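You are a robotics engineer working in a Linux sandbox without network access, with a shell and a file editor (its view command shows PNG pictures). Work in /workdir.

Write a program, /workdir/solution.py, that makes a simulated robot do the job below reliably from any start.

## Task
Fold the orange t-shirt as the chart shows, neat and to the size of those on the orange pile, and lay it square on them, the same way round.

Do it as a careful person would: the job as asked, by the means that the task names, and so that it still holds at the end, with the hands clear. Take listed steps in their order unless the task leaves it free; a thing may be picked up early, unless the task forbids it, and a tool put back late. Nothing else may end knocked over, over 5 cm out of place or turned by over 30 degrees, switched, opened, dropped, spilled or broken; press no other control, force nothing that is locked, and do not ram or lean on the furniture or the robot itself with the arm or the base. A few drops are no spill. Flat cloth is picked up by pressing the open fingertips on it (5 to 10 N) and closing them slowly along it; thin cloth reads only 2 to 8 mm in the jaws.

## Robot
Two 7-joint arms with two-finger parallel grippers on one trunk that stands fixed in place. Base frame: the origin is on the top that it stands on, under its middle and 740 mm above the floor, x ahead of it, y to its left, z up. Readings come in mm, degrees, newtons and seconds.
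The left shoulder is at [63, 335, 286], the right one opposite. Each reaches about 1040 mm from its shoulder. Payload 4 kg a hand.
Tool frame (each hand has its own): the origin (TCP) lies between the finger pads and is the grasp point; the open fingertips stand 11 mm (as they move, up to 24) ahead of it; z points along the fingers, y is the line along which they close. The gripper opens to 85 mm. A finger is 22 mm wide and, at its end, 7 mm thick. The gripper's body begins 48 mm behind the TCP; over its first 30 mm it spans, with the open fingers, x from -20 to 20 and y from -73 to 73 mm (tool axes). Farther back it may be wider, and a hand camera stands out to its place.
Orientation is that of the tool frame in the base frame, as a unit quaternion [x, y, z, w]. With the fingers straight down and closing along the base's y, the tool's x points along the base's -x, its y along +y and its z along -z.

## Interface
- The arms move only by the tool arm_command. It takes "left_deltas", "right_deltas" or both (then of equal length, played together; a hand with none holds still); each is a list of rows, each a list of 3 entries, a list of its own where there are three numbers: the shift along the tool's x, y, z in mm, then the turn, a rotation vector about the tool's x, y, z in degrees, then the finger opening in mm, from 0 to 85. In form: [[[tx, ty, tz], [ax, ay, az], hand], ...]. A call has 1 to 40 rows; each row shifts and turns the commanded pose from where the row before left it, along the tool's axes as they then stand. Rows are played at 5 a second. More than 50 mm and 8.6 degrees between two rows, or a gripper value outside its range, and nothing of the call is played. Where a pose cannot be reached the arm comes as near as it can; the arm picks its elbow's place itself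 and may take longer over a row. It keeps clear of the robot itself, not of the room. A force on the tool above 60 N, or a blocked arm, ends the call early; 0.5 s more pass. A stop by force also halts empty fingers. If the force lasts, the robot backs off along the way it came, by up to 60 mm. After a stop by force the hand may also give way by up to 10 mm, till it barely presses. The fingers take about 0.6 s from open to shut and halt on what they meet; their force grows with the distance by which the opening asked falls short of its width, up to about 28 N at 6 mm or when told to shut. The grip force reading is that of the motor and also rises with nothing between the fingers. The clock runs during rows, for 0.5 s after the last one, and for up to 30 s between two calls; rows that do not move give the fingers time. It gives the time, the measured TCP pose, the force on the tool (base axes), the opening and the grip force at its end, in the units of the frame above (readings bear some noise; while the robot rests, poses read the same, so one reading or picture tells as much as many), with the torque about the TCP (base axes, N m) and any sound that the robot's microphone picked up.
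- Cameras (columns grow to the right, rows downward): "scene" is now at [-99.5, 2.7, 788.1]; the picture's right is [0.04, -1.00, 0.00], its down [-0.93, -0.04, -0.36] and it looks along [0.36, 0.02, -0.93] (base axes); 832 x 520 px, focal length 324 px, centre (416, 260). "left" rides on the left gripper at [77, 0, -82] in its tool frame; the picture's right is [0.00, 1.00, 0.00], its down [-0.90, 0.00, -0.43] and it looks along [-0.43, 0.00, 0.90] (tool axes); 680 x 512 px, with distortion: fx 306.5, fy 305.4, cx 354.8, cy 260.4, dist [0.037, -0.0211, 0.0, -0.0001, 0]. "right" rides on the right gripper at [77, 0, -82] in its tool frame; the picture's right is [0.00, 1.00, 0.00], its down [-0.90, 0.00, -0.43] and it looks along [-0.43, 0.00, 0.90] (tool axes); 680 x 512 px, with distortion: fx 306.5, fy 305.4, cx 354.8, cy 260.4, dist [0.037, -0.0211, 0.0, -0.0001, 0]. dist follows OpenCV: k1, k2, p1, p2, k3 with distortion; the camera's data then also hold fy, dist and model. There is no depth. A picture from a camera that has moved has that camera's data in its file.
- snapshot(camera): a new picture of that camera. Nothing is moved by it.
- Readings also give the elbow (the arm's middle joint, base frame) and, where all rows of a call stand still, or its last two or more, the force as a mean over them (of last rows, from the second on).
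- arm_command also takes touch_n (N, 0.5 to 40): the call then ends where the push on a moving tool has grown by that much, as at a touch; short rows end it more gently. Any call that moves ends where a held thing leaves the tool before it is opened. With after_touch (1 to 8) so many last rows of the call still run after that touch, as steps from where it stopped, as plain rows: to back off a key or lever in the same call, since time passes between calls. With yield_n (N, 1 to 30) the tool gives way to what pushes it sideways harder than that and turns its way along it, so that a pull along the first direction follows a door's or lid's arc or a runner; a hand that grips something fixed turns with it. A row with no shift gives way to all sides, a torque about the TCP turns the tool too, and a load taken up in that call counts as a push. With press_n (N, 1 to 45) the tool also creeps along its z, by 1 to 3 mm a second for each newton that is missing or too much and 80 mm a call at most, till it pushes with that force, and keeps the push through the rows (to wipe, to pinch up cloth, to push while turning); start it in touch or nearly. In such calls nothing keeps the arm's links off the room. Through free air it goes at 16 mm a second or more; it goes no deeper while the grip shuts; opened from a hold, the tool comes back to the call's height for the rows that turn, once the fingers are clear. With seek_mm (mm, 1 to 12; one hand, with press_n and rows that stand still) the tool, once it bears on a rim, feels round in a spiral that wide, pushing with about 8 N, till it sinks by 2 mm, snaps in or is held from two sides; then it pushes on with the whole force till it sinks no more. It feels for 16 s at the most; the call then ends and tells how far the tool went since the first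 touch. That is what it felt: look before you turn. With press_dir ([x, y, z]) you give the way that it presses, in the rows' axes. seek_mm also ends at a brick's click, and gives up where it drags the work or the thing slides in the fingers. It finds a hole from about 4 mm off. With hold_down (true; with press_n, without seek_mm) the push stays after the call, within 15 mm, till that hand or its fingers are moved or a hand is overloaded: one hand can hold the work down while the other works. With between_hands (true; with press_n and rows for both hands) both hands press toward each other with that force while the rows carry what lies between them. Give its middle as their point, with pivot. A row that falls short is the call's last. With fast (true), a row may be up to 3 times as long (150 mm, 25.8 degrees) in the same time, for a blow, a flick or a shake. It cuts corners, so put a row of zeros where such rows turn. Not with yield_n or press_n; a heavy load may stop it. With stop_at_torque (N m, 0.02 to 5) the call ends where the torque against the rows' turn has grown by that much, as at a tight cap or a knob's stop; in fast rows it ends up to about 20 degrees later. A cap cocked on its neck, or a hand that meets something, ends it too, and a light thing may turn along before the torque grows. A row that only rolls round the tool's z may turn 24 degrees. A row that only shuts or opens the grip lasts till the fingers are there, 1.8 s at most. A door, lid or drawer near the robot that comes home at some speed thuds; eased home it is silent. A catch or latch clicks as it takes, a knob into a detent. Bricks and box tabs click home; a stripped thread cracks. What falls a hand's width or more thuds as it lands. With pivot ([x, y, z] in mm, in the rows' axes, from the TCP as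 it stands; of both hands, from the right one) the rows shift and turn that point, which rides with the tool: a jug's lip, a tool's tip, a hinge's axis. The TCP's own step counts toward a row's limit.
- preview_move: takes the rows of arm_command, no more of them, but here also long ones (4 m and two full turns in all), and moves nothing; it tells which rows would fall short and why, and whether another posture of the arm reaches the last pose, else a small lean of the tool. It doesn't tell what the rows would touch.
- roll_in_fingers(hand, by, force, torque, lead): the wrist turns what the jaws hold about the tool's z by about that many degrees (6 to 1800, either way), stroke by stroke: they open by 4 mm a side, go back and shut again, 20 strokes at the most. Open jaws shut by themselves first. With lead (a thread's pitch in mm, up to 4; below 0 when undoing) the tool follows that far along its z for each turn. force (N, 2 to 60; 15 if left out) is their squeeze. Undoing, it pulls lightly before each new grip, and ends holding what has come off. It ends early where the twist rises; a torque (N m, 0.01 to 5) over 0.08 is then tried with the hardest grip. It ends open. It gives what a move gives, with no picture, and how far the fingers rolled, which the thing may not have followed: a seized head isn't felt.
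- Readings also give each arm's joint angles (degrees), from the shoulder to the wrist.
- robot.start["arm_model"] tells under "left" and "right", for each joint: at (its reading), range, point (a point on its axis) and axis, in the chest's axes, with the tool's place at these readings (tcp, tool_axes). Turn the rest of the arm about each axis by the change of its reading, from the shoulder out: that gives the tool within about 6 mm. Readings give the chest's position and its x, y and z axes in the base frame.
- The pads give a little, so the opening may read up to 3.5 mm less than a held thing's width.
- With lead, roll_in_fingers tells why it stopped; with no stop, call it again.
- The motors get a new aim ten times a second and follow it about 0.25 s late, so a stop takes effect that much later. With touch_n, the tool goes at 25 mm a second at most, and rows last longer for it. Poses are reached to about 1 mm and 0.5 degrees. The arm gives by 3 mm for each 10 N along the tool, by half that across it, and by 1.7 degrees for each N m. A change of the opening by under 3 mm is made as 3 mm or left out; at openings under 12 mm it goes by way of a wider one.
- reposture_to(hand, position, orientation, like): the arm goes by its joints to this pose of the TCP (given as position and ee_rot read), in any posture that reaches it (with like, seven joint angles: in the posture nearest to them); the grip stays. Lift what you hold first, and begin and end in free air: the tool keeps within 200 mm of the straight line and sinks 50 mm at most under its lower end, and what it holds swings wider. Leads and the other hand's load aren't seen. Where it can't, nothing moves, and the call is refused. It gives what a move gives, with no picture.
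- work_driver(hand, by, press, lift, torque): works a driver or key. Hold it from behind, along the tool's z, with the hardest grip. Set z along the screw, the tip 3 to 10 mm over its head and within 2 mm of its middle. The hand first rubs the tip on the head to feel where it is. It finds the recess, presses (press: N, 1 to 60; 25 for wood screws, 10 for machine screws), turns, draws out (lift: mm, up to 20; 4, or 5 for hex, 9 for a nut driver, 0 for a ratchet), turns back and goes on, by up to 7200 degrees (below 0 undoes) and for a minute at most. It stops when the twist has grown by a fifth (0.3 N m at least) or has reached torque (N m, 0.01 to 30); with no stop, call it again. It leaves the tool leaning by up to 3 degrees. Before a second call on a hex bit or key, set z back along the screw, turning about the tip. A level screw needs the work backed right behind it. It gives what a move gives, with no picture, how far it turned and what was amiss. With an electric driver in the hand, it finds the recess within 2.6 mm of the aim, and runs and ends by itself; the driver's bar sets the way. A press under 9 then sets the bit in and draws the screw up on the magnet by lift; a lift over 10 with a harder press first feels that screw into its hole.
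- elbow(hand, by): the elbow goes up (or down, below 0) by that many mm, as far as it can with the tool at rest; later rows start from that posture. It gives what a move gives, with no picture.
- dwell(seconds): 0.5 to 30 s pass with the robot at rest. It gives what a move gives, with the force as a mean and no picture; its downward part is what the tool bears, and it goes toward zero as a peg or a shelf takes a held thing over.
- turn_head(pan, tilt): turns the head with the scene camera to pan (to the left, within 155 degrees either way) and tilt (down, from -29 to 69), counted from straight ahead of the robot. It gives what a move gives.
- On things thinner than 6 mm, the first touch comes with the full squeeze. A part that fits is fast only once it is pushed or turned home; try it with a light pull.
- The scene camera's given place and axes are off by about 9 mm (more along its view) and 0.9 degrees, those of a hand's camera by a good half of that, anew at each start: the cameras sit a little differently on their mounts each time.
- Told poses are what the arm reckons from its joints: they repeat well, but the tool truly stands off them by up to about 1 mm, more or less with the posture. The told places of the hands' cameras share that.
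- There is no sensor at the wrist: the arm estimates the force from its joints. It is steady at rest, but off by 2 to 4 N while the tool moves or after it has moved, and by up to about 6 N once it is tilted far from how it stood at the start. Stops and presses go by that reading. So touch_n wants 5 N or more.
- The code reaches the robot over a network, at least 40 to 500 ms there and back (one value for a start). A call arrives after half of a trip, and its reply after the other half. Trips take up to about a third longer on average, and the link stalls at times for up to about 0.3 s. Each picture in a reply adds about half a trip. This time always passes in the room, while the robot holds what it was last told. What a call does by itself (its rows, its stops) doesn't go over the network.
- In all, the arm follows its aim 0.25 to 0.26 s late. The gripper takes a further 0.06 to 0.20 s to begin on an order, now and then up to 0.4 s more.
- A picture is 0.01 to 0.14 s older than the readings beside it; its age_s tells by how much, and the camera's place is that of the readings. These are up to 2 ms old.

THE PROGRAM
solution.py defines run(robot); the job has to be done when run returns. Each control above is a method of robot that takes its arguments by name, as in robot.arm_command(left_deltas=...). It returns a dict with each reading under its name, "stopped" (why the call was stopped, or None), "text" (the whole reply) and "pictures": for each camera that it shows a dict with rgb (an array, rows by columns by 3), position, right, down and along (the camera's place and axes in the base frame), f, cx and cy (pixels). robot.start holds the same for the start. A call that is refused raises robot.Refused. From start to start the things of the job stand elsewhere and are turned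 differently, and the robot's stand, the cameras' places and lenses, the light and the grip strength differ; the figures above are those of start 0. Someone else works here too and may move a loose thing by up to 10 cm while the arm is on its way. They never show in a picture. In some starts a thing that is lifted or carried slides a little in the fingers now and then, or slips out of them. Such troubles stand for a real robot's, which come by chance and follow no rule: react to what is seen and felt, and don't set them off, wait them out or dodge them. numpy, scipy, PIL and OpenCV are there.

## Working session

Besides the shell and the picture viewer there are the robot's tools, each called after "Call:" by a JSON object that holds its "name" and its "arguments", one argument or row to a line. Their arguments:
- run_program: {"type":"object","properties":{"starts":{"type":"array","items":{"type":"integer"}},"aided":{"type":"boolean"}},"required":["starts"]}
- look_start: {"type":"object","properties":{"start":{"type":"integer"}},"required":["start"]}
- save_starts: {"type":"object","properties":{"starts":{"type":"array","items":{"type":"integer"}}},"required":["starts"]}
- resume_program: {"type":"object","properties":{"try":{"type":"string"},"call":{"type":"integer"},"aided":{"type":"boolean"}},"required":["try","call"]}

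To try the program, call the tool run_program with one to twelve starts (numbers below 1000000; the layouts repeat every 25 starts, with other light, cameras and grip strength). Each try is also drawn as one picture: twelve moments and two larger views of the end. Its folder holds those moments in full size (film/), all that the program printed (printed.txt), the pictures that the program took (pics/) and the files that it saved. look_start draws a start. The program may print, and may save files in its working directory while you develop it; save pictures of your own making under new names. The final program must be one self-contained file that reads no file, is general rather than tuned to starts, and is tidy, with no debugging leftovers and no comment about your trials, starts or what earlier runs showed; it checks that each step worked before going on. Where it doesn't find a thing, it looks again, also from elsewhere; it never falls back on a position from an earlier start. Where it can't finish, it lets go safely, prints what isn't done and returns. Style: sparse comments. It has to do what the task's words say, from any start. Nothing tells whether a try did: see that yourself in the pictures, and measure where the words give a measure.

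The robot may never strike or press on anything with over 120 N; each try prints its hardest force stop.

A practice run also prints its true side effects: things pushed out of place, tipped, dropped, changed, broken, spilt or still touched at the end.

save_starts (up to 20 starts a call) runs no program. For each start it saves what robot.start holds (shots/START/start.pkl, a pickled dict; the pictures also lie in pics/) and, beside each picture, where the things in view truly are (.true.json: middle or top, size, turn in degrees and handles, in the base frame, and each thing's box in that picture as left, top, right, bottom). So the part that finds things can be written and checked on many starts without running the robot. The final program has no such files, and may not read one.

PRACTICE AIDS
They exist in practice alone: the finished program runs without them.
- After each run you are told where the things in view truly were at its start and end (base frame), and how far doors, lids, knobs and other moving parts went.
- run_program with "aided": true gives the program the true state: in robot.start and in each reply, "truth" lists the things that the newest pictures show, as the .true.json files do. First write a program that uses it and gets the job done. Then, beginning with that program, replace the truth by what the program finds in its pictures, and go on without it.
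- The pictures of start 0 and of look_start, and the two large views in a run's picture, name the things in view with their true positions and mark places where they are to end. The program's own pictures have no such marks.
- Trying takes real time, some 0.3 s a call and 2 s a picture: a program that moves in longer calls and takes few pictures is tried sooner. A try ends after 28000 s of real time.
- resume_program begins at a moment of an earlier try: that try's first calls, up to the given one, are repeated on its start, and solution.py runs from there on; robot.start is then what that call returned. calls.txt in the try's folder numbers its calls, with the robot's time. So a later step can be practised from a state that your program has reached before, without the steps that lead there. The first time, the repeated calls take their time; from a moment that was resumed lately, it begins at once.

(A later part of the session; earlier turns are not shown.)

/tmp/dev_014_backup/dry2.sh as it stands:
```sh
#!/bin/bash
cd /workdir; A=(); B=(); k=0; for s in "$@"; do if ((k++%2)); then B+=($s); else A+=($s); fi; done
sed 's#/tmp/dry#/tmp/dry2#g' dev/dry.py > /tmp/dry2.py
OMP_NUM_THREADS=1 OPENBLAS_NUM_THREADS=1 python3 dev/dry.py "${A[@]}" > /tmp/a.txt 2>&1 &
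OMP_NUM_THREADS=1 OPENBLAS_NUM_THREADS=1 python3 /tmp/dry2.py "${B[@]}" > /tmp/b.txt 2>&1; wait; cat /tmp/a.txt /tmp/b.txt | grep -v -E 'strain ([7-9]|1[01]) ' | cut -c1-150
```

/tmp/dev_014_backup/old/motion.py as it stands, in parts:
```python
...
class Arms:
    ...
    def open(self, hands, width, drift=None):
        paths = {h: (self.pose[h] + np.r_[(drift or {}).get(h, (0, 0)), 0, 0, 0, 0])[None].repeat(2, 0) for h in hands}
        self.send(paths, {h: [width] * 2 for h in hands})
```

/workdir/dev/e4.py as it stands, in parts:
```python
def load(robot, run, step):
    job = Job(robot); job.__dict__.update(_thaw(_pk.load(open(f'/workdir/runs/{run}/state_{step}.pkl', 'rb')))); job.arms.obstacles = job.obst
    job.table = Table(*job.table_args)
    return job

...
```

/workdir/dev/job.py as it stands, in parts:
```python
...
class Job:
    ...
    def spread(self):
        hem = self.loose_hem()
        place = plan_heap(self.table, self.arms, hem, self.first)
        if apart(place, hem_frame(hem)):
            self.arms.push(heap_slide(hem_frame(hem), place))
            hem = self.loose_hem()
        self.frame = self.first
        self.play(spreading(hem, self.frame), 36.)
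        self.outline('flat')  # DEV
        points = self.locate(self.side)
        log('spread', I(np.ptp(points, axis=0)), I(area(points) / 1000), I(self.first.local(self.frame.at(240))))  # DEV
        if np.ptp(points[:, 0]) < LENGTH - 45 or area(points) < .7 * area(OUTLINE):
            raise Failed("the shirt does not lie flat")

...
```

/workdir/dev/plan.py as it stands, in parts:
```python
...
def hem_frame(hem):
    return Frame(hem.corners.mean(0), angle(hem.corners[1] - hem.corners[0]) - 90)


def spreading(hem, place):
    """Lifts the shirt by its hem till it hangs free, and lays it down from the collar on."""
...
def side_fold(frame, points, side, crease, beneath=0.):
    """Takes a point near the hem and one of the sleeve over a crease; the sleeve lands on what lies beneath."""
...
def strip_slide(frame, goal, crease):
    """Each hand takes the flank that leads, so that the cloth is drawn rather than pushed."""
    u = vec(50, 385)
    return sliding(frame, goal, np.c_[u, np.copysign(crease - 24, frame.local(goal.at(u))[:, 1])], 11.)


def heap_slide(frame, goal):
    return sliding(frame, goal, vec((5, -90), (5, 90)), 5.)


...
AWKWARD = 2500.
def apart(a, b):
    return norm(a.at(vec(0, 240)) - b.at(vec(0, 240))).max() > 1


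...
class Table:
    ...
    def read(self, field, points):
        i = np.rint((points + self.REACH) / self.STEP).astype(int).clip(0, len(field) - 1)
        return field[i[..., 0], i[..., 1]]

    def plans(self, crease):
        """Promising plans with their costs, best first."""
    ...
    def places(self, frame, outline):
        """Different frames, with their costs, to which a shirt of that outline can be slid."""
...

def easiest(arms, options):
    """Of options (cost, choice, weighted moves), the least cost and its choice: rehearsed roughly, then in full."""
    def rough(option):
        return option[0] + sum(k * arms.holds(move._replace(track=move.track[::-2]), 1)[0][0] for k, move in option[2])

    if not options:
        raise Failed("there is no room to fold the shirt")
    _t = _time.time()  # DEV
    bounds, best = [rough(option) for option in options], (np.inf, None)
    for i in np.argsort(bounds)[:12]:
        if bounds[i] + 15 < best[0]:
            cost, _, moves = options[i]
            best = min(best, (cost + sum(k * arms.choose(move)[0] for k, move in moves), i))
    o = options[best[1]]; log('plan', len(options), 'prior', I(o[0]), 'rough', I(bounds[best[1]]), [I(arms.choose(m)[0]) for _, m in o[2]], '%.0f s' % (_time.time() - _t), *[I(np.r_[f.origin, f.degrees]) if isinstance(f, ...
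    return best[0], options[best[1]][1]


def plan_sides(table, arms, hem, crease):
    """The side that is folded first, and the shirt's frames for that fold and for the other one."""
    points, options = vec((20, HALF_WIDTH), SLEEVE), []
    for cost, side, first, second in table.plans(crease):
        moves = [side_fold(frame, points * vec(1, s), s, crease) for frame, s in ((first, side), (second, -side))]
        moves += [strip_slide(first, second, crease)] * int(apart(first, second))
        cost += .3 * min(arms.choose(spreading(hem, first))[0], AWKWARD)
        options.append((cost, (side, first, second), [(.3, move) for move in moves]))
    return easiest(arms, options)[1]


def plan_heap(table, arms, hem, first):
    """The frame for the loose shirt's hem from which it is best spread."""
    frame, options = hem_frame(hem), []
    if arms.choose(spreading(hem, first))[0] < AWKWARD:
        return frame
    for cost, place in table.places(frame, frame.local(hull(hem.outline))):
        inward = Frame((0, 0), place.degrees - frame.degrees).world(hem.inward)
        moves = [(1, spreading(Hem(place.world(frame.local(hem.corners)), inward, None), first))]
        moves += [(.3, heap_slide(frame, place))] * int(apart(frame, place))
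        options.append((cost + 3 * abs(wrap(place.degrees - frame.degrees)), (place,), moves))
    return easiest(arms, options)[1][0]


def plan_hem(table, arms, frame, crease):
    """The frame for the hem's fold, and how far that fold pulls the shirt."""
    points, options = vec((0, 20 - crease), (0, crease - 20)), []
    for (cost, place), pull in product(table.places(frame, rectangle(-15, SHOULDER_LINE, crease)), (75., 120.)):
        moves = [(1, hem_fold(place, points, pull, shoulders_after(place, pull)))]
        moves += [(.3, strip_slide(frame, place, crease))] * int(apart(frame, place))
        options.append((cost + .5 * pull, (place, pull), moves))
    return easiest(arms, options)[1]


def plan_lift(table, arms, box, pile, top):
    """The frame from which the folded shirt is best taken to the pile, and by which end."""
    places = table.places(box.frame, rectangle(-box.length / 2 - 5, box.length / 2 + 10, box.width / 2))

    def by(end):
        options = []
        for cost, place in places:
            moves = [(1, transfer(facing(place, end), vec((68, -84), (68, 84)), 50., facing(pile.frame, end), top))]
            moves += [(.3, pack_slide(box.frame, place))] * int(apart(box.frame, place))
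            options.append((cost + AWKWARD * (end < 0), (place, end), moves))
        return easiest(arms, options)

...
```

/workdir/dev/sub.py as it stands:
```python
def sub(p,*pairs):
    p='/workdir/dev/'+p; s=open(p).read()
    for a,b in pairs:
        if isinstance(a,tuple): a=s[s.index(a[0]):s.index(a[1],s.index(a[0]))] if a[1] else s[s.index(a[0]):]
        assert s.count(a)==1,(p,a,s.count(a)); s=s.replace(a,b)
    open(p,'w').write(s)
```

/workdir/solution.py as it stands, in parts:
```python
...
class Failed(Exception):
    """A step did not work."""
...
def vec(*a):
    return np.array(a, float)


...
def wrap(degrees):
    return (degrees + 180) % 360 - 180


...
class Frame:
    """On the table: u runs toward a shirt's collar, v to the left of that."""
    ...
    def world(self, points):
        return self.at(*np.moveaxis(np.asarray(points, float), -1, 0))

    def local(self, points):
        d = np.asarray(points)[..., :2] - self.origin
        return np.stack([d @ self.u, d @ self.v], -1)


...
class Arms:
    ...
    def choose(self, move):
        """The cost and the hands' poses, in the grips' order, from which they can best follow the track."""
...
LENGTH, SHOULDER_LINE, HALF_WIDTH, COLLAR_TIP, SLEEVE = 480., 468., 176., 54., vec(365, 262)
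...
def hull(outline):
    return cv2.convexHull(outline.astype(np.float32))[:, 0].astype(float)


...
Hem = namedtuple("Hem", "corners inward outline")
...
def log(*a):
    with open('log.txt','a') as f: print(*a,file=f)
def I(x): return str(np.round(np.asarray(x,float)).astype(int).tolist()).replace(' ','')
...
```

```bash
cd /workdir; cat dev/vision.py; cat dev/devlog.py; cat dev/build.py dev/dry.py
```

```text
# ---------------------------------------------------------------- vision

# The flat shirt, in a frame at the middle of its hem; side is always the sign of v on the side meant.
LENGTH, SHOULDER_LINE, HALF_WIDTH, COLLAR_TIP, SLEEVE = 480., 468., 176., 54., vec(365, 262)
OUTLINE = vec((0, HALF_WIDTH), (287, HALF_WIDTH), (287, 215), SLEEVE, (415, 205), (LENGTH, COLLAR_TIP))
OUTLINE = np.r_[OUTLINE, OUTLINE[::-1] * vec(1, -1)]


class View:
    """A picture with its camera; error is the mount's shift (mm) and turn (degrees) in camera axes."""

    def __init__(self, picture, error=np.zeros(6)):
        self.picture, self.rgb = picture, np.ascontiguousarray(picture["rgb"])
        axes = np.array([picture["right"], picture["down"], picture["along"]], float).T
        self.place = np.array(picture["position"], float) + axes @ error[:3]
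        self.axes = axes @ Rotation.from_rotvec(error[3:], degrees=True).as_matrix()
        self.focal = vec(picture["f"], picture.get("fy", picture["f"]))
        self.centre = vec(picture["cx"], picture["cy"])
        self.dist = np.array(picture.get("dist", np.zeros(5)), float)

    def pixels(self, points):
        d = (np.asarray(points, float) - self.place) @ self.axes
        p = d[..., :2] / d[..., 2:].clip(1)
        r2 = (p * p).sum(-1, keepdims=True)
        k1, k2, p1, p2, k3 = self.dist
        q = p * (1 + r2 * (k1 + r2 * (k2 + r2 * k3)) + 2 * (p @ vec(p2, p1))[..., None]) + r2 * vec(p2, p1)
        return np.where(r2 < 3, q * self.focal + self.centre, -1e3)

    def ground(self, pixels, z):
        p = ((np.asarray(pixels, float) - self.centre) / self.focal).reshape(-1, 1, 2)
        p = cv2.undistortPoints(p, np.eye(3), self.dist).reshape(-1, 2)
        rays = np.c_[p, np.ones(len(p))] @ self.axes.T
        hits = self.place + rays * ((z - self.place[2]) / rays[:, 2:].clip(None, -1e-3))
        return hits[:, :2].reshape(np.shape(pixels))

    def sample(self, image, grid, z):
        """The image at a grid of points on the level z; zero outside the picture."""
        p = self.pixels(raised(grid, z)).astype(np.float32)
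        return cv2.remap(image, p[..., 0], p[..., 1], cv2.INTER_LINEAR)

    def orange(self):
        """Above 0.5 on orange cloth."""
        r, g, b = np.moveaxis(cv2.GaussianBlur(self.rgb.astype(np.float32), (0, 0), .7), -1, 0)
        return ((r - g) / (r + g + 12) / .44).clip(0, 1) * (b < .62 * r + 8)

    def cloth(self, grid, z):
        """1 on orange cloth, -1 on anything light, 0 where black fingers or the picture's rim hide it."""
        red = self.rgb[..., 0].astype(np.float32)
        light = self.sample(cv2.erode(red, np.ones((7, 7))), grid, z) > .6 * np.percentile(red, 80)
        return np.where(self.sample(self.orange(), grid, z) > .5, 1., -1. * light)

    def coloured(self):
        """Above 0.5 on anything of a strong colour."""
        rgb = cv2.GaussianBlur(self.rgb.astype(np.float32), (0, 0), 1.)
        return np.ptp(rgb, axis=-1) / (rgb.max(-1) + 30) * 1.15

    def blank(self, points):
        """Paints over what lies within these points' hull."""
        self.rgb = cv2.fillConvexPoly(self.rgb.copy(), np.int32(hull(self.pixels(points))), (90, 90, 90))

    def outlines(self, z, least, measure=orange):
        """The orange patches' outlines on the level z, largest first."""
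        fine = cv2.resize(measure(self), None, fx=2, fy=2, interpolation=cv2.INTER_LINEAR) > .5
        contours = cv2.findContours(fine.astype(np.uint8), cv2.RETR_EXTERNAL, cv2.CHAIN_APPROX_NONE)[0]
        shapes = [self.ground((c[:, 0] - .5) / 2, z) for c in contours if len(c) > 40]
        return [evenly(s) for s in sorted(shapes, key=area, reverse=True) if least < area(s) < 3e5]


def area(outline):
    return cv2.contourArea(outline.astype(np.float32))


def hull(outline):
    return cv2.convexHull(outline.astype(np.float32))[:, 0].astype(float)


def depth_in(outline, points):
    """How far inside the outline each point lies; below zero outside."""
    contour = outline.astype(np.float32)
    depths = [cv2.pointPolygonTest(contour, (float(x), float(y)), True) for x, y in points.reshape(-1, 2)]
    return np.reshape(depths, points.shape[:-1])


def along(polygon, step):
    loop = np.vstack([polygon, polygon[:1]])
    run = np.r_[0, np.cumsum(norm(np.diff(loop, axis=0)))]
    return np.stack([np.interp(np.arange(0, run[-1], step), run, column) for column in loop.T], -1)


def evenly(outline):
    """Smoothed, anticlockwise, with a point every 2 mm."""
    loop = along(ndimage.gaussian_filter1d(outline, 1.5, axis=0, mode="wrap"), 2.)
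    return loop if cv2.contourArea(loop.astype(np.float32), True) > 0 else loop[::-1]


def fit_line(points):
    """A point on the line and its direction, heedless of strays."""
    dx, dy, x, y = cv2.fitLine(points.astype(np.float32), cv2.DIST_WELSCH, 3, .01, .01).ravel()
    return vec(x, y), vec(dx, dy)


def crossing(a, b):
    return a[0] + a[1] * (left_of(b[1]) @ (b[0] - a[0])) / (left_of(b[1]) @ a[1])


def corners(loop, reach=30):
    """Sharp corners with straight sides: (point, inward direction, place along the outline)."""
    before, after = np.roll(loop, reach, 0) - loop, np.roll(loop, -reach, 0) - loop
    opening = (angle(before) - angle(after)) % 360
    found = []
    for i in np.flatnonzero((opening == ndimage.minimum_filter1d(opening, 41, mode="wrap")) & (opening < 122)):
        sides = [loop[(i + s * np.arange(5, reach + 6)) % len(loop)] for s in (-1, 1)]
        lines = [fit_line(s) for s in sides]
        bow = max(abs((s - p) @ left_of(d)).max() for s, (p, d) in zip(sides, lines))
        point = crossing(*lines)
        if bow < 4 and norm(point - loop[i]) < 12:
            found.append((point, unit(unit(before[i]) + unit(after[i])), 2. * i))
    return found


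# The hem's corners as the wearer's right and left one, and the directions from them into the cloth.
Hem = namedtuple("Hem", "corners inward outline")


def find_hem(view):
    found = []
    for loop in view.outlines(3., 40000.):
        for a, b in product(corners(loop), repeat=2):
            span, run = norm(a[0] - b[0]), (b[2] - a[2]) % (2. * len(loop))
            if 280 < span < 390 and run < 1.2 * span:
                found.append((abs(span - 335) + abs(run - 350), Hem(vec(b[0], a[0]), vec(b[1], a[1]), loop)))
    return min(found, key=lambda f: f[0])[1] if found else None


def find_neck(loop, expected):
    """The frame at the middle between the collar's tips; of all notches, the one most like the expected."""
    bulges = np.sort(cv2.convexHull(loop.astype(np.float32), returnPoints=False).ravel())
    found = []
    for i, j in zip(bulges, np.roll(bulges, -1)):
        arc = loop[np.arange(i, i + (j - i) % len(loop) + 1) % len(loop)]
        neck = Frame((arc[0] + arc[-1]) / 2, angle(arc[-1] - arc[0]) - 90)
        shift, turn = norm(neck.origin - expected.origin), abs(wrap(neck.degrees - expected.degrees))
        if 70 < norm(arc[-1] - arc[0]) < 135 and 7 < -neck.local(arc)[:, 0].min() < 45 and shift < 190 and turn < 45:
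            found.append((shift + 3 * turn, neck))
    if found:
        return min(found, key=lambda f: f[0])[1]
    # With one tip bent over, the other one still stands out.
    u, v = max(expected.local(loop), key=lambda point: point[0] - .1 * abs(point[1]))
    if abs(u) > 70 or abs(abs(v) - COLLAR_TIP) > 40:
        raise Failed("the shirt's collar is not to be seen")
    return Frame(expected.at(u, v - np.sign(v) * COLLAR_TIP), expected.degrees)


def border(points, axis, sign, low, high):
    """The outermost coordinate `axis` of an outline, as a line in the other one from low to high."""
    bands = [points[abs(points[:, 1 - axis] - at) < 2.5] for at in np.arange(low, high, 4.)]
    rim = [band[(sign * band[:, axis]).argmax()][[1 - axis, axis]] for band in bands if len(band)]
    if len(rim) < 4:
        raise Failed("an edge of the shirt is not where it should be")
    (x, y), (dx, dy) = fit_line(np.array(rim))
    return np.poly1d([dy / dx, y - x * dy / dx])


def front_edge(view, on_table):
    """The longest straight border, light inside, that has all the given points inside."""
    grid = on_table.mean(0) + lattice(*[np.arange(-700, 701, 4)] * 2)
    grey = view.sample(view.rgb.astype(np.float32).mean(-1), grid, 0.)
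    plain = ndimage.minimum_filter((grey > 0) & (view.sample(view.orange(), grid, 0.) < .4), 9)
    fall = -np.stack(np.gradient(ndimage.gaussian_filter(np.log(grey + 4), 1.2)), -1)
    steep = norm(fall)
    ridge = plain & (steep > .02) & (steep > .8 * ndimage.maximum_filter(steep, 3))
    points, directions = grid[ridge], angle(fall[ridge])
    best = np.zeros(len(points), bool)
    for degrees in np.arange(0, 360, .7):
        offsets = points @ way(degrees)
        fits = (abs(wrap(directions - degrees)) < 15) & (offsets > (on_table @ way(degrees)).max())
        if fits.sum() > best.sum():
            counts = np.convolve(np.bincount((offsets[fits] // 4 + 400).astype(int)), [1, 1, 1])
            fits &= abs(offsets - (counts.argmax() - 400.5) * 4) < 6
            best = max(best, fits, key=np.sum)
    if best.sum() < 120:
        return None
    point, direction = fit_line(points[best])
    inward = left_of(direction) * np.sign(left_of(direction) @ (on_table.mean(0) - point))
    return Frame(point, angle(inward))


def find_spread(loop, expected, side):
    """The spread shirt's frame, from its neck, its hem and the flank on a side that lies open."""
    neck = find_neck(loop, Frame(expected.at(LENGTH), expected.degrees))
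    degrees = expected.degrees if abs(wrap(neck.degrees - expected.degrees)) < 15 else neck.degrees
    frame = Frame(neck.origin - LENGTH * way(degrees), degrees)
    for _ in range(3):
        points = frame.local(loop)
        origin = frame.at(border(points, 0, -1, -70, 70)(0), border(points, 1, side, 40, 240)(20) - side * HALF_WIDTH)
        frame = Frame(origin, angle(neck.origin - origin))
    return frame


def find_strip(loop, expected, sides, crease):
    """The shirt's frame, from its hem and the creases on those sides."""
    middle = sum(border(expected.local(loop), 1, side, 20, 430) - side * crease for side in sides) / len(sides)
    frame = Frame(expected.at(0., middle(0)), expected.degrees + np.degrees(np.arctan(middle[1])))
    return Frame(frame.at(border(frame.local(loop), 0, -1, -70, 70)(0)), frame.degrees)


def lying(views, grid, z):
    """Where one view shows cloth and none the bare table."""
    votes = np.array([view.cloth(grid, z) for view in views])
    log_votes(votes)  # DEV
    return (votes.max(0) > 0) & (votes.min(0) >= 0)


def find_shoulders(views, expected):
    """The frame in the middle of the shoulders' line."""
    grid = lattice(np.arange(-100, 90), np.arange(-170, 171))
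    mask = ndimage.binary_opening(lying(views, expected.world(grid), 5.), iterations=2)
    contours = cv2.findContours(mask.astype(np.uint8), cv2.RETR_EXTERNAL, cv2.CHAIN_APPROX_NONE)[0]
    if not contours:
        raise Failed("the shoulders are not to be seen")
    points = max(contours, key=cv2.contourArea)[:, 0, ::-1] + grid[0, 0]
    front = points[:, 0].max()
    middle = np.mean([border(points, 1, side, front - 85, front - 35)(front - 45) for side in (-1, 1)])
    ends = vec(*[border(points, 0, 1, middle + v - 12, middle + v + 12)(middle + v) for v in (-76, 76)]) - 2
    slant = np.degrees(np.arctan((ends[1] - ends[0]) / 152))
    return Frame(expected.at(ends.mean(), middle), expected.degrees - np.clip(slant, -6, 6))


# A folded shirt: its frame stands in the middle, mark is the middle of its round print.
Folded = namedtuple("Folded", "frame length width mark")


def fit_box(loop, degrees):
    rim = along(hull(loop), 2.)
    box = Frame(rim.mean(0), degrees)
    for _ in range(2):
        ends = [border(box.local(rim), 0, sign, -70, 70) for sign in (-1, 1)]
        flanks = [border(box.local(rim), 1, sign, -80, 80) for sign in (-1, 1)]
        slant = np.degrees(np.arctan((sum(flanks)[1] - sum(ends)[1]) / 4))
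        box = Frame(box.at(sum(ends)(0) / 2, sum(flanks)(0) / 2), box.degrees + slant)
    return Folded(box, (ends[1] - ends[0])(0), (flanks[1] - flanks[0])(0), None)


def find_print(view, rim, z):
    """The middle of the round print inside a convex outline."""
    grid = lattice(*[np.arange(low, high, 1.5) for low, high in zip(rim.min(0), rim.max(0))])
    inside = cv2.fillConvexPoly(np.zeros(grid.shape[:2], np.uint8), np.int32((rim - grid[0, 0]) / 1.5)[:, ::-1], 1)
    room = 1.5 * ndimage.distance_transform_edt(inside & (view.sample(view.orange(), grid, z) < .5))
    return grid[room > .7 * room.max()].mean(0) if 35 < room.max() < 65 else None


def find_pile(view, z, near):
    """The top shirt's print lies toward its fold end."""
    for loop in sorted(view.outlines(z, 22000.), key=lambda o: norm(o.mean(0) - near)):
        rim = hull(loop)
        middle, sides, degrees = cv2.minAreaRect(rim.astype(np.float32))
        boxy = 160 < min(sides) and max(sides) < 320 and area(rim) > .86 * np.prod(sides)
        mark = find_print(view, rim, z) if boxy else None
        if mark is not None:
            return fit_box(loop, degrees + 90 * round(wrap(angle(middle - mark) - degrees) / 90))._replace(mark=mark)
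    return None


import time as _time
_T0=_time.time()
def log(*a):
    with open('log.txt','a') as f: print(*a,file=f)
def I(x): return str(np.round(np.asarray(x,float)).astype(int).tolist()).replace(' ','')
def log_move(arms,paths):
    l=arms.reply; o=f"t={l['time']:.1f} r={_time.time()-_T0:.0f} {l['stopped'] or ''}"; bad=False
    for h in paths:
        e=arms.pose[h]-paths[h][-1]; bad|=norm(e[:3])>9 or norm(e[3:])>5
        o+=f" | {h[0]} {I(arms.pose[h])} e{norm(e[:3]):.0f}/{norm(e[3:]):.0f} F{I(l[h+'_ft_force'])} w{l[h+'_gripper_width']}"
    log(o)
    odd=[x for x in l['text'].split('\n') if x and not x.startswith(('left_','right_','chest','head','time','left j','right j'))]
    if l['stopped'] or bad or any('reach' in x or 'sound' in x for x in odd): log('   !!',I(l['left_joint angles']),I(l['right_joint angles']),I(arms.both()),odd)
def what(j,n_obst):
    nb=len(HAND_BALLS); nc=len(TRUNK)+n_obst; m=6+(nb+2)*nc+10+nb-1
    if j>=2*m: return f'pair {divmod(j-2*m,len(ARM_RADII))}'
    k=j%m
    return 'LR'[j//m]+' '+(['near','far','bend','roll','axis','behind'][k] if k<6 else f'ball/cap {divmod(k-6,nc)}' if k<6+(nb+2)*nc else 'post' if k<16+(nb+2)*nc else 'low')
def log_plan(rows,obst):
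    s=strain(rows,obst)
    if s.max()>7:
        i,j=map(int,np.unravel_index(s.argmax(),s.shape))
        log(f'   plan strain {s.max():.0f} row {i+1}/{len(rows)} {what(j,len(obst))} at',I(rows[i]))
def truth(reply,name='orange t-shirt'):
    for x in reply.get('truth') or []:
        if x['name']==name: return x
def log_truth(tag,reply):
    x=truth(reply)
    if x: log('##',tag,"t=0",np.int32(x['own_corners']).tolist(),np.int32(x['neck']).tolist(),'top',x['top_z'],'c',np.int32(x['corners']).tolist())
def log_view(tag,view,frame=None,z=4.,marks=()):
    if frame is None: g=lattice(np.arange(600,-120,-1.5),np.arange(400,-440,-1.5)); px=lambda p:((400-p[1])/1.5,(600-p[0])/1.5)
    else: g=frame.world(lattice(np.arange(170,-170,-1.),np.arange(170,-170,-1.))); px=lambda p:(170-frame.local(p)[1],170-frame.local(p)[0])
    im=np.ascontiguousarray(view.sample(view.rgb,g,z)[...,::-1])
    for p in marks: cv2.circle(im,tuple(int(round(x)) for x in px(p)),2,(255,255,0),-1)
    cv2.imwrite(f'o_{tag}.png',im)
def log_survey(job,scene,piles,hems,exact,clutter):
    p=job.pile; log('survey hand',job.hand,np.round(job.errors[job.hand],1).tolist(),np.round([job.errors[h] for h in HANDS if h!=job.hand][0],1).tolist(),'scene',np.round(job.errors['scene'],1).tolist(),'top %.1f'%job.top,'pile',I(p.frame.origin),round(p.frame.degrees,1),I([p.length,p.width]),I(p.frame.local(p.mark)),'edge',I(job.edge.origin@job.edge.u),round(job.edge.degrees,1),'clutter',I(clutter),len(job.arms.obstacles))
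    x=truth(job.robot.start)
    if x: log('   hem err',I(exact-np.array(x['own_corners'])[:2,:2]))
    x=truth(job.robot.start,'folded orange t-shirt')
    if x: T=Frame(x['centre'],x['yaw']+90); log('   pile err',I(T.local(p.frame.origin)),round(wrap(p.frame.degrees-T.degrees),1))
    log_view('start',scene,marks=list(exact)+list(clutter)+list(job.pile_corners(0.)))
    for i,(v,_) in enumerate(piles): log_view(f'pile{i}',View(v.picture,job.errors[job.hand]),p.frame,job.top-8,job.pile_corners(0.))
def peek(job,tag):
    if not truth(job.robot.start): return
    job.look('left')
    if not truth(job.last): job.look('right')
    log_truth(tag,job.last)
def log_hang(job):
    for c in ('scene',job.hand): cv2.imwrite(f'o_hang_{c[0] if c=="scene" else "h"}.png',job.look(c).rgb[...,::-1])
def log_side(job):
    h=job.hand; p=job.pile.frame.origin; yaw=heading(h,p)+180+100; yaw+=wrap(job.pile.frame.degrees-yaw+45)%90-45
    job.arms.travel({**job.parked(),h:np.r_[p-150*way(yaw),130,yaw,0,0]},{h:85.},ROUGHLY) if norm(p-150*way(yaw)-SHOULDER[h][:2])>200 else None
    cv2.imwrite('o_side.png',job.look(h).rgb[...,::-1])
def log_votes(v):
    if v.shape[1]<100: return
    im=np.stack([127+127*v[0],127+127*v[-1],255*((v.max(0)>0)&(v.min(0)>=0))],-1); cv2.imwrite('o_votes.png',np.uint8(im[::-1,::-1]))
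def log_neck(frame,points):
    try: return 'neck '+I(frame.local(find_neck(frame.world(points),Frame(frame.at(LENGTH),frame.degrees)).origin))
    except Failed: return ''
import pickle as _pk
def checkpoint(job,name):
    """Saves the job's state before a step; on a resumed try, skips the steps before VAR['resume']."""
    if VAR.get('resume'):
        run,want=VAR['resume']
        if not hasattr(job,'resumed'):
            job.resumed=False; job.__dict__.update(_thaw(_pk.load(open(f'/workdir/runs/{run}/state_{want}.pkl','rb')))); job.arms.obstacles=job.obst
            job.table=Table(*job.table_args)
        if name==want: job.resumed=True
        if not job.resumed: return True
        if name==VAR.get('until'): raise SystemExit
    job.obst=job.arms.obstacles
    _pk.dump(_freeze({k:v for k,v in job.__dict__.items() if k not in ('robot','arms','last','seen','table','resumed')}),open(f'state_{name}.pkl','wb'))
    log('STEP',name,'at',max(job.arms.reply['time'],getattr(job,'last',{}).get('time',0)))
def _freeze(x):
    if isinstance(x,Frame): return {'@':'Frame','a':[x.origin,x.degrees]}
    if hasattr(x,'_fields'): return {'@':type(x).__name__,'a':[_freeze(y) for y in x]}
    if isinstance(x,dict): return {k:_freeze(v) for k,v in x.items()}
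    return type(x)(_freeze(y) for y in x) if isinstance(x,(list,tuple)) else x
def _thaw(x):
    if isinstance(x,dict): return globals()[x['@']](*map(_thaw,x['a'])) if '@' in x else {k:_thaw(v) for k,v in x.items()}
    return type(x)(_thaw(y) for y in x) if isinstance(x,(list,tuple)) else x
VAR=__VAR__
PER=__PER__
import sys,json,pickle,re
mode=sys.argv[1] if len(sys.argv)>1 else 'dev'
parts=['motion','arms','vision']+(['devlog'] if mode=='dev' else [])+['plan','job']
s=''.join(open('/workdir/dev/'+f+'.py').read() for f in parts)
if mode=='dev':
    env={}; exec(open('/workdir/dev/var.txt').read(),env); d=env['PER']
    f={i:round(pickle.load(open(f'/workdir/shots/{i}/start.pkl','rb'))['pictures']['scene']['f'],2) for i in d}
    assert len(set(f.values()))==len(f)
    s=s.replace('__VAR__',repr(env['BASE'])).replace('__PER__',repr({f[i]:v for i,v in d.items()}))
else:
    s=''.join(l for l in s.splitlines(True) if not l.rstrip().endswith('# DEV'))
    assert 'VAR' not in s and 'log' not in s.replace('np.log','')
open(sys.argv[2] if len(sys.argv)>2 else '/workdir/solution.py','w').write(s)
import sys,os,time,json,traceback
sys.path.insert(0,'/workdir/dev'); from mock import Mock
os.makedirs('/tmp/dry',exist_ok=True); os.chdir('/tmp/dry')
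exec(open(os.environ.get('SOL','/workdir/solution.py')).read())
LAY=json.load(open('/workdir/dev/layouts.json'))
class Sim(Mock):
    def __init__(s,i):
        Mock.__init__(s,i); s.l=LAY[str(i%25)]; s.pile=Frame(s.l['pile'],s.l['pyaw']+90)
        hem=find_hem(View(s.start['pictures']['scene'])); c=np.array(s.l['hem'])
        s.shirt=Frame(c.mean(0),angle(c[1]-c[0])).world(Frame(hem.corners.mean(0),angle(hem.corners[1]-hem.corners[0])).local(hem.outline))
        sc=View(s.start['pictures']['scene']); s.icons=[o for o in sc.outlines(150.,150.) if area(o)<4000 and norm(sc.ground(sc.pixels(raised(o.mean(0),150.)),30.)-s.pile.origin)>220]
    def snapshot(s,camera):
        p=dict(s.start['pictures'][camera])
        if camera=='scene':
            t=np.radians(69); p.update(position=[-100,0,788],right=[0,-1,0],down=[-np.sin(t),0,-np.cos(t)],along=[np.cos(t),0,-np.sin(t)])
        else:
            r=Rotation.from_quat(s.s[camera+'_ee_rot']); p.update(position=s.s[camera+'_position']+r.apply([77,0,-82]),right=r.apply([0,1,0]),down=r.apply(unit([-.9,0,-.43])),along=r.apply(unit([-.43,0,.9])))
        v=View(p); H,W=v.rgb.shape[:2]; g=v.ground(lattice(np.arange(W),np.arange(H)).transpose(1,0,2),0.)
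        im=np.where((g@way(s.l['a'])<s.l['edge'])[...,None],200,110).astype(np.uint8).repeat(3,-1)
        def draw(o,z,c):
            q=v.pixels(raised(along(o,4.),z)); q=q[q[:,0]>-999]
            if len(q)>2: cv2.fillPoly(im,[np.int32(q*16)],c,cv2.LINE_AA,4)
        O=(200,80,35); draw(s.shirt,3,O); draw(s.pile.world([(115,103),(115,-103),(-115,-103),(-115,103)]),33,O); draw(s.pile.at(-43)+50*way(np.arange(0,360,10)),41,(230,230,230))
        for o in s.icons: draw(o,150,O)
        p['rgb']=im; return dict(s.s,pictures={camera:p})
Arms.drift=lambda s,h:0
FLAT=np.r_[OUTLINE[:6],[(464,0)],OUTLINE[6:]]
def hook(name,after):
    f=getattr(Job,name)
    def g(self,*a,**k): r=f(self,*a,**k); after(self,self.robot,*a); return r
    setattr(Job,name,g)
def put(s,frame,loc): s.loc=along(loc,4.); s.fr=frame; s.shirt=frame.world(s.loc)
def after_play(j,s,*a):
    f=sys._getframe(2); n=f.f_code.co_name; side=f.f_locals.get('side')
    if n=='spread': put(s,j.first,FLAT)
    if n=='fold_side': put(s,s.fr,np.c_[s.loc[:,0],side*np.minimum(side*s.loc[:,1],104)])
hook('play',after_play)
_ly=lying
def lying(views,grid,z): return _ly(views,grid,z)&(grid.shape[0]>50)
hook('fold_hem',lambda j,s,*a:put(s,j.frame,np.c_[np.maximum(s.loc[:,0],240)-360,s.loc[:,1]]))
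_push=Arms.push
def push(a,move):
    _push(a,move); L=sys._getframe(1).f_locals; put(a.robot,L.get('goal') or L['place'],hem_frame(L['hem']).local(a.robot.shirt) if 'hem' in L else a.robot.loc)
Arms.push=push
_fs=find_shoulders
def find_shoulders(views,expected):
    try: _fs(views,expected)
    except Failed: pass
    return expected
for i in sys.argv[1:]:
    open('log.txt','w').close(); t=time.time(); m=Sim(int(i))
    try: run(m)
    except Exception: traceback.print_exc()
    print('=====',i,'%.1f s'%(time.time()-t),'sim %.0f'%m.s['time'])
    L=open('log.txt').read().split('\n')
    print('\n'.join(l[:200] for l in L if len(sys.argv)==2 or 'strain' in l or 'FAIL' in l or 'RETRY' in l or 'BEST' in l))
```

```bash
cd /workdir; python3 - <<'E'
import json,numpy as np
L=json.load(open('dev/layouts.json'))
for k,v in L.items():
    c=np.array(v['hem']); print(k, np.round(c.mean(0)[:2]).tolist(), round(np.degrees(np.arctan2(*(c[1]-c[0])[1::-1]))-90), 'pile',np.round(v['pile'][:2]).tolist(), round(v['pyaw']+90), 'edge', round(v['a']), round(v['edge']))
E
cat dev/tp.py; ls runs | tail -30; ls shots/5/pics
```

```text
0 [215.0, -128.0] -172 pile [114.0, -535.0] 198 edge 0 364
1 [381.0, -76.0] -129 pile [573.0, -408.0] 246 edge 45 362
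2 [324.0, -208.0] -190 pile [225.0, -543.0] 193 edge 0 436
3 [282.0, -47.0] -130 pile [473.0, -360.0] 215 edge 45 320
4 [302.0, -202.0] -185 pile [148.0, -612.0] 205 edge 0 434
5 [106.0, 110.0] 24 pile [152.0, 526.0] 13 edge 180 86
6 [304.0, -38.0] -144 pile [439.0, -375.0] 224 edge 45 336
7 [266.0, -186.0] -178 pile [210.0, -549.0] 159 edge 0 426
8 [433.0, -162.0] -130 pile [589.0, -475.0] 224 edge 45 324
9 [232.0, -160.0] -176 pile [149.0, -533.0] 168 edge 0 374
10 [298.0, -248.0] -195 pile [165.0, -574.0] 157 edge 0 434
11 [246.0, -176.0] -174 pile [119.0, -541.0] 208 edge 0 384
12 [270.0, -223.0] -202 pile [187.0, -602.0] 164 edge 0 442
13 [312.0, -142.0] -173 pile [215.0, -557.0] 199 edge 0 424
14 [270.0, -158.0] -182 pile [198.0, -560.0] 187 edge 0 386
15 [291.0, -212.0] -196 pile [187.0, -582.0] 203 edge 0 418
16 [294.0, -53.0] -158 pile [498.0, -345.0] 227 edge 45 325
17 [388.0, -116.0] -120 pile [623.0, -531.0] 231 edge 45 298
18 [262.0, -229.0] -198 pile [223.0, -596.0] 160 edge 0 440
19 [218.0, -180.0] -185 pile [149.0, -562.0] 171 edge 0 398
20 [211.0, -164.0] -179 pile [124.0, -547.0] 184 edge 0 370
21 [330.0, -188.0] -185 pile [241.0, -556.0] 190 edge 0 444
22 [317.0, -240.0] -193 pile [212.0, -612.0] 198 edge 0 420
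23 [280.0, -36.0] -152 pile [484.0, -312.0] 231 edge 45 348
24 [431.0, -206.0] -145 pile [661.0, -464.0] 211 edge 45 340
import sys,os,time,json
sys.path.insert(0,'/workdir/dev'); from mock import Mock
os.makedirs('/tmp/tp',exist_ok=True); os.chdir('/tmp/tp')
exec(open('/workdir/solution.py').read())
def loadjob(path,i):
    job=Job(Mock(i)); job.__dict__.update(_thaw(_pk.load(open(path,'rb')))); job.arms.obstacles=job.obst; job.table=Table(*job.table_args)
    job.arms.pose=job.parked(); return job
def draw(job,shapes,name='/workdir/pics/t.png',x=(900,-400),y=(700,-800)):
    T=job.table; g=lattice(np.arange(x[0],x[1],-2.),np.arange(y[0],y[1],-2.)); im=np.zeros(g.shape[:2]+(3,),np.uint8)
    im[T.read(T.inside,g)>0]=220; im[T.read(T.free,g)<0]//=2; im[T.read(T.trunk,g)<0]=40
    px=lambda p:np.int32(np.c_[(y[0]-p[:,1])/2,(x[0]-p[:,0])/2])
    P=job.pile.frame
    cv2.polylines(im,[px(P.world([(115,0),(115,105),(-115,105),(-115,-105),(115,-105),(115,0),(0,0)]))],False,(0,160,0),2)
    for k,s in enumerate(shapes): cv2.polylines(im,[px(s)],True,[(255,0,0),(0,0,255),(0,140,255),(255,0,255),(0,0,0),(200,200,0)][k%6],2)
    cv2.imwrite(name,im)
018_start8
018_start9
019_start0
019_start11
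019_start14
019_start16
019_start2
019_start20
019_start23
019_start3
019_start4
019_start6
019_start8
019_start9
020_start9
021_start9
022_start9
023_start9
024_start0
024_start11
024_start13
024_start16
024_start2
024_start20
024_start23
024_start3
024_start4
024_start6
024_start8
024_start9
000_left.json
000_left.png
000_left.true.json
000_right.json
000_right.png
000_right.true.json
000_scene.json
000_scene.png
000_scene.true.json
```

```bash
cd /workdir; python3 - <<'E'
exec(open('/workdir/dev/sub.py').read())
sub('plan.py',(('def plan_sides(','def plan_hem('),'''def plan_heap(table, arms, hem, first):
    """The cost of spreading the loose shirt, and the frame to which its hem is slid before that."""
    frame, options = hem_frame(hem), []
    direct = arms.choose(spreading(hem, first))[0]
    if direct < AWKWARD:
        return direct, frame
    for cost, place in table.places(frame, frame.local(hull(hem.outline)))[:40]:
        inward = Frame((0, 0), place.degrees - frame.degrees).world(hem.inward)
        moves = [(1, spreading(Hem(place.world(frame.local(hem.corners)), inward, None), first))]
        moves += [(.3, heap_slide(frame, place))] * int(apart(frame, place))
        options.append((AWKWARD + cost + 3 * abs(wrap(place.degrees - frame.degrees)), (place,), moves))
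    cost, (place,) = easiest(arms, options, 4)
    return cost, place


def plan_sides(table, arms, hem, crease):
    """The side that is folded first, and the shirt's frames for that fold and for the other one."""
    points, found = vec((20, HALF_WIDTH), SLEEVE), []
    for cost, side, first, second in table.plans(crease):
        moves = [side_fold(frame, points * vec(1, s), s, crease) for frame, s in ((first, side), (second, -side))]
        moves += [strip_slide(first, second, crease)] * int(apart(first, second))
        found.append((cost + .3 * sum(arms.choose(move)[0] for move in moves), arms.choose(spreading(hem, first))[0], (side, first, second)))
    best = (np.inf, None)
    for cost, direct, plan in sorted(found, key=lambda f: f[0] + .3 * min(f[1], AWKWARD)):
        if cost + .3 * min(direct, AWKWARD) < best[0]:
            total = cost + .3 * (direct if direct < AWKWARD else plan_heap(table, arms, hem, plan[1])[0])
            log('sides', I(cost), I(direct), I(total), plan[0], *[I(np.r_[f.origin, f.degrees]) for f in plan[1:]], 'BEST')  # DEV
            best = min(best, (total, plan), key=lambda option: option[0])
    if best[1] is None:
        raise Failed("there is no room to fold the shirt")
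    return best[1]


'''),('def easiest(arms, options):','def easiest(arms, options, count=12):'),('np.argsort(bounds)[:12]','np.argsort(bounds)[:count]'),
('''    if not options:
        raise Failed("there is no room to fold the shirt")
''',''))
sub('job.py',('place = plan_heap(self.table, self.arms, hem, self.first)','place = plan_heap(self.table, self.arms, hem, self.first)[1]'))
E
cat dev/sub.py; python3 dev/build.py; grep -n "def plan_hem" solution.py; time bash dev/dry2.sh 5 13
```

```text
def sub(p,*pairs):
    p='/workdir/dev/'+p; s=open(p).read()
    for a,b in pairs:
        if isinstance(a,tuple): a=s[s.index(a[0]):s.index(a[1],s.index(a[0]))] if a[1] else s[s.index(a[0]):]
        assert s.count(a)==1,(p,a,s.count(a)); s=s.replace(a,b)
    open(p,'w').write(s)
1190:def plan_hem(table, arms, frame, crease):
Still running in the background as job /tmp/bash_jobs.1000/ba6f4128f00d (pid 11080).
```

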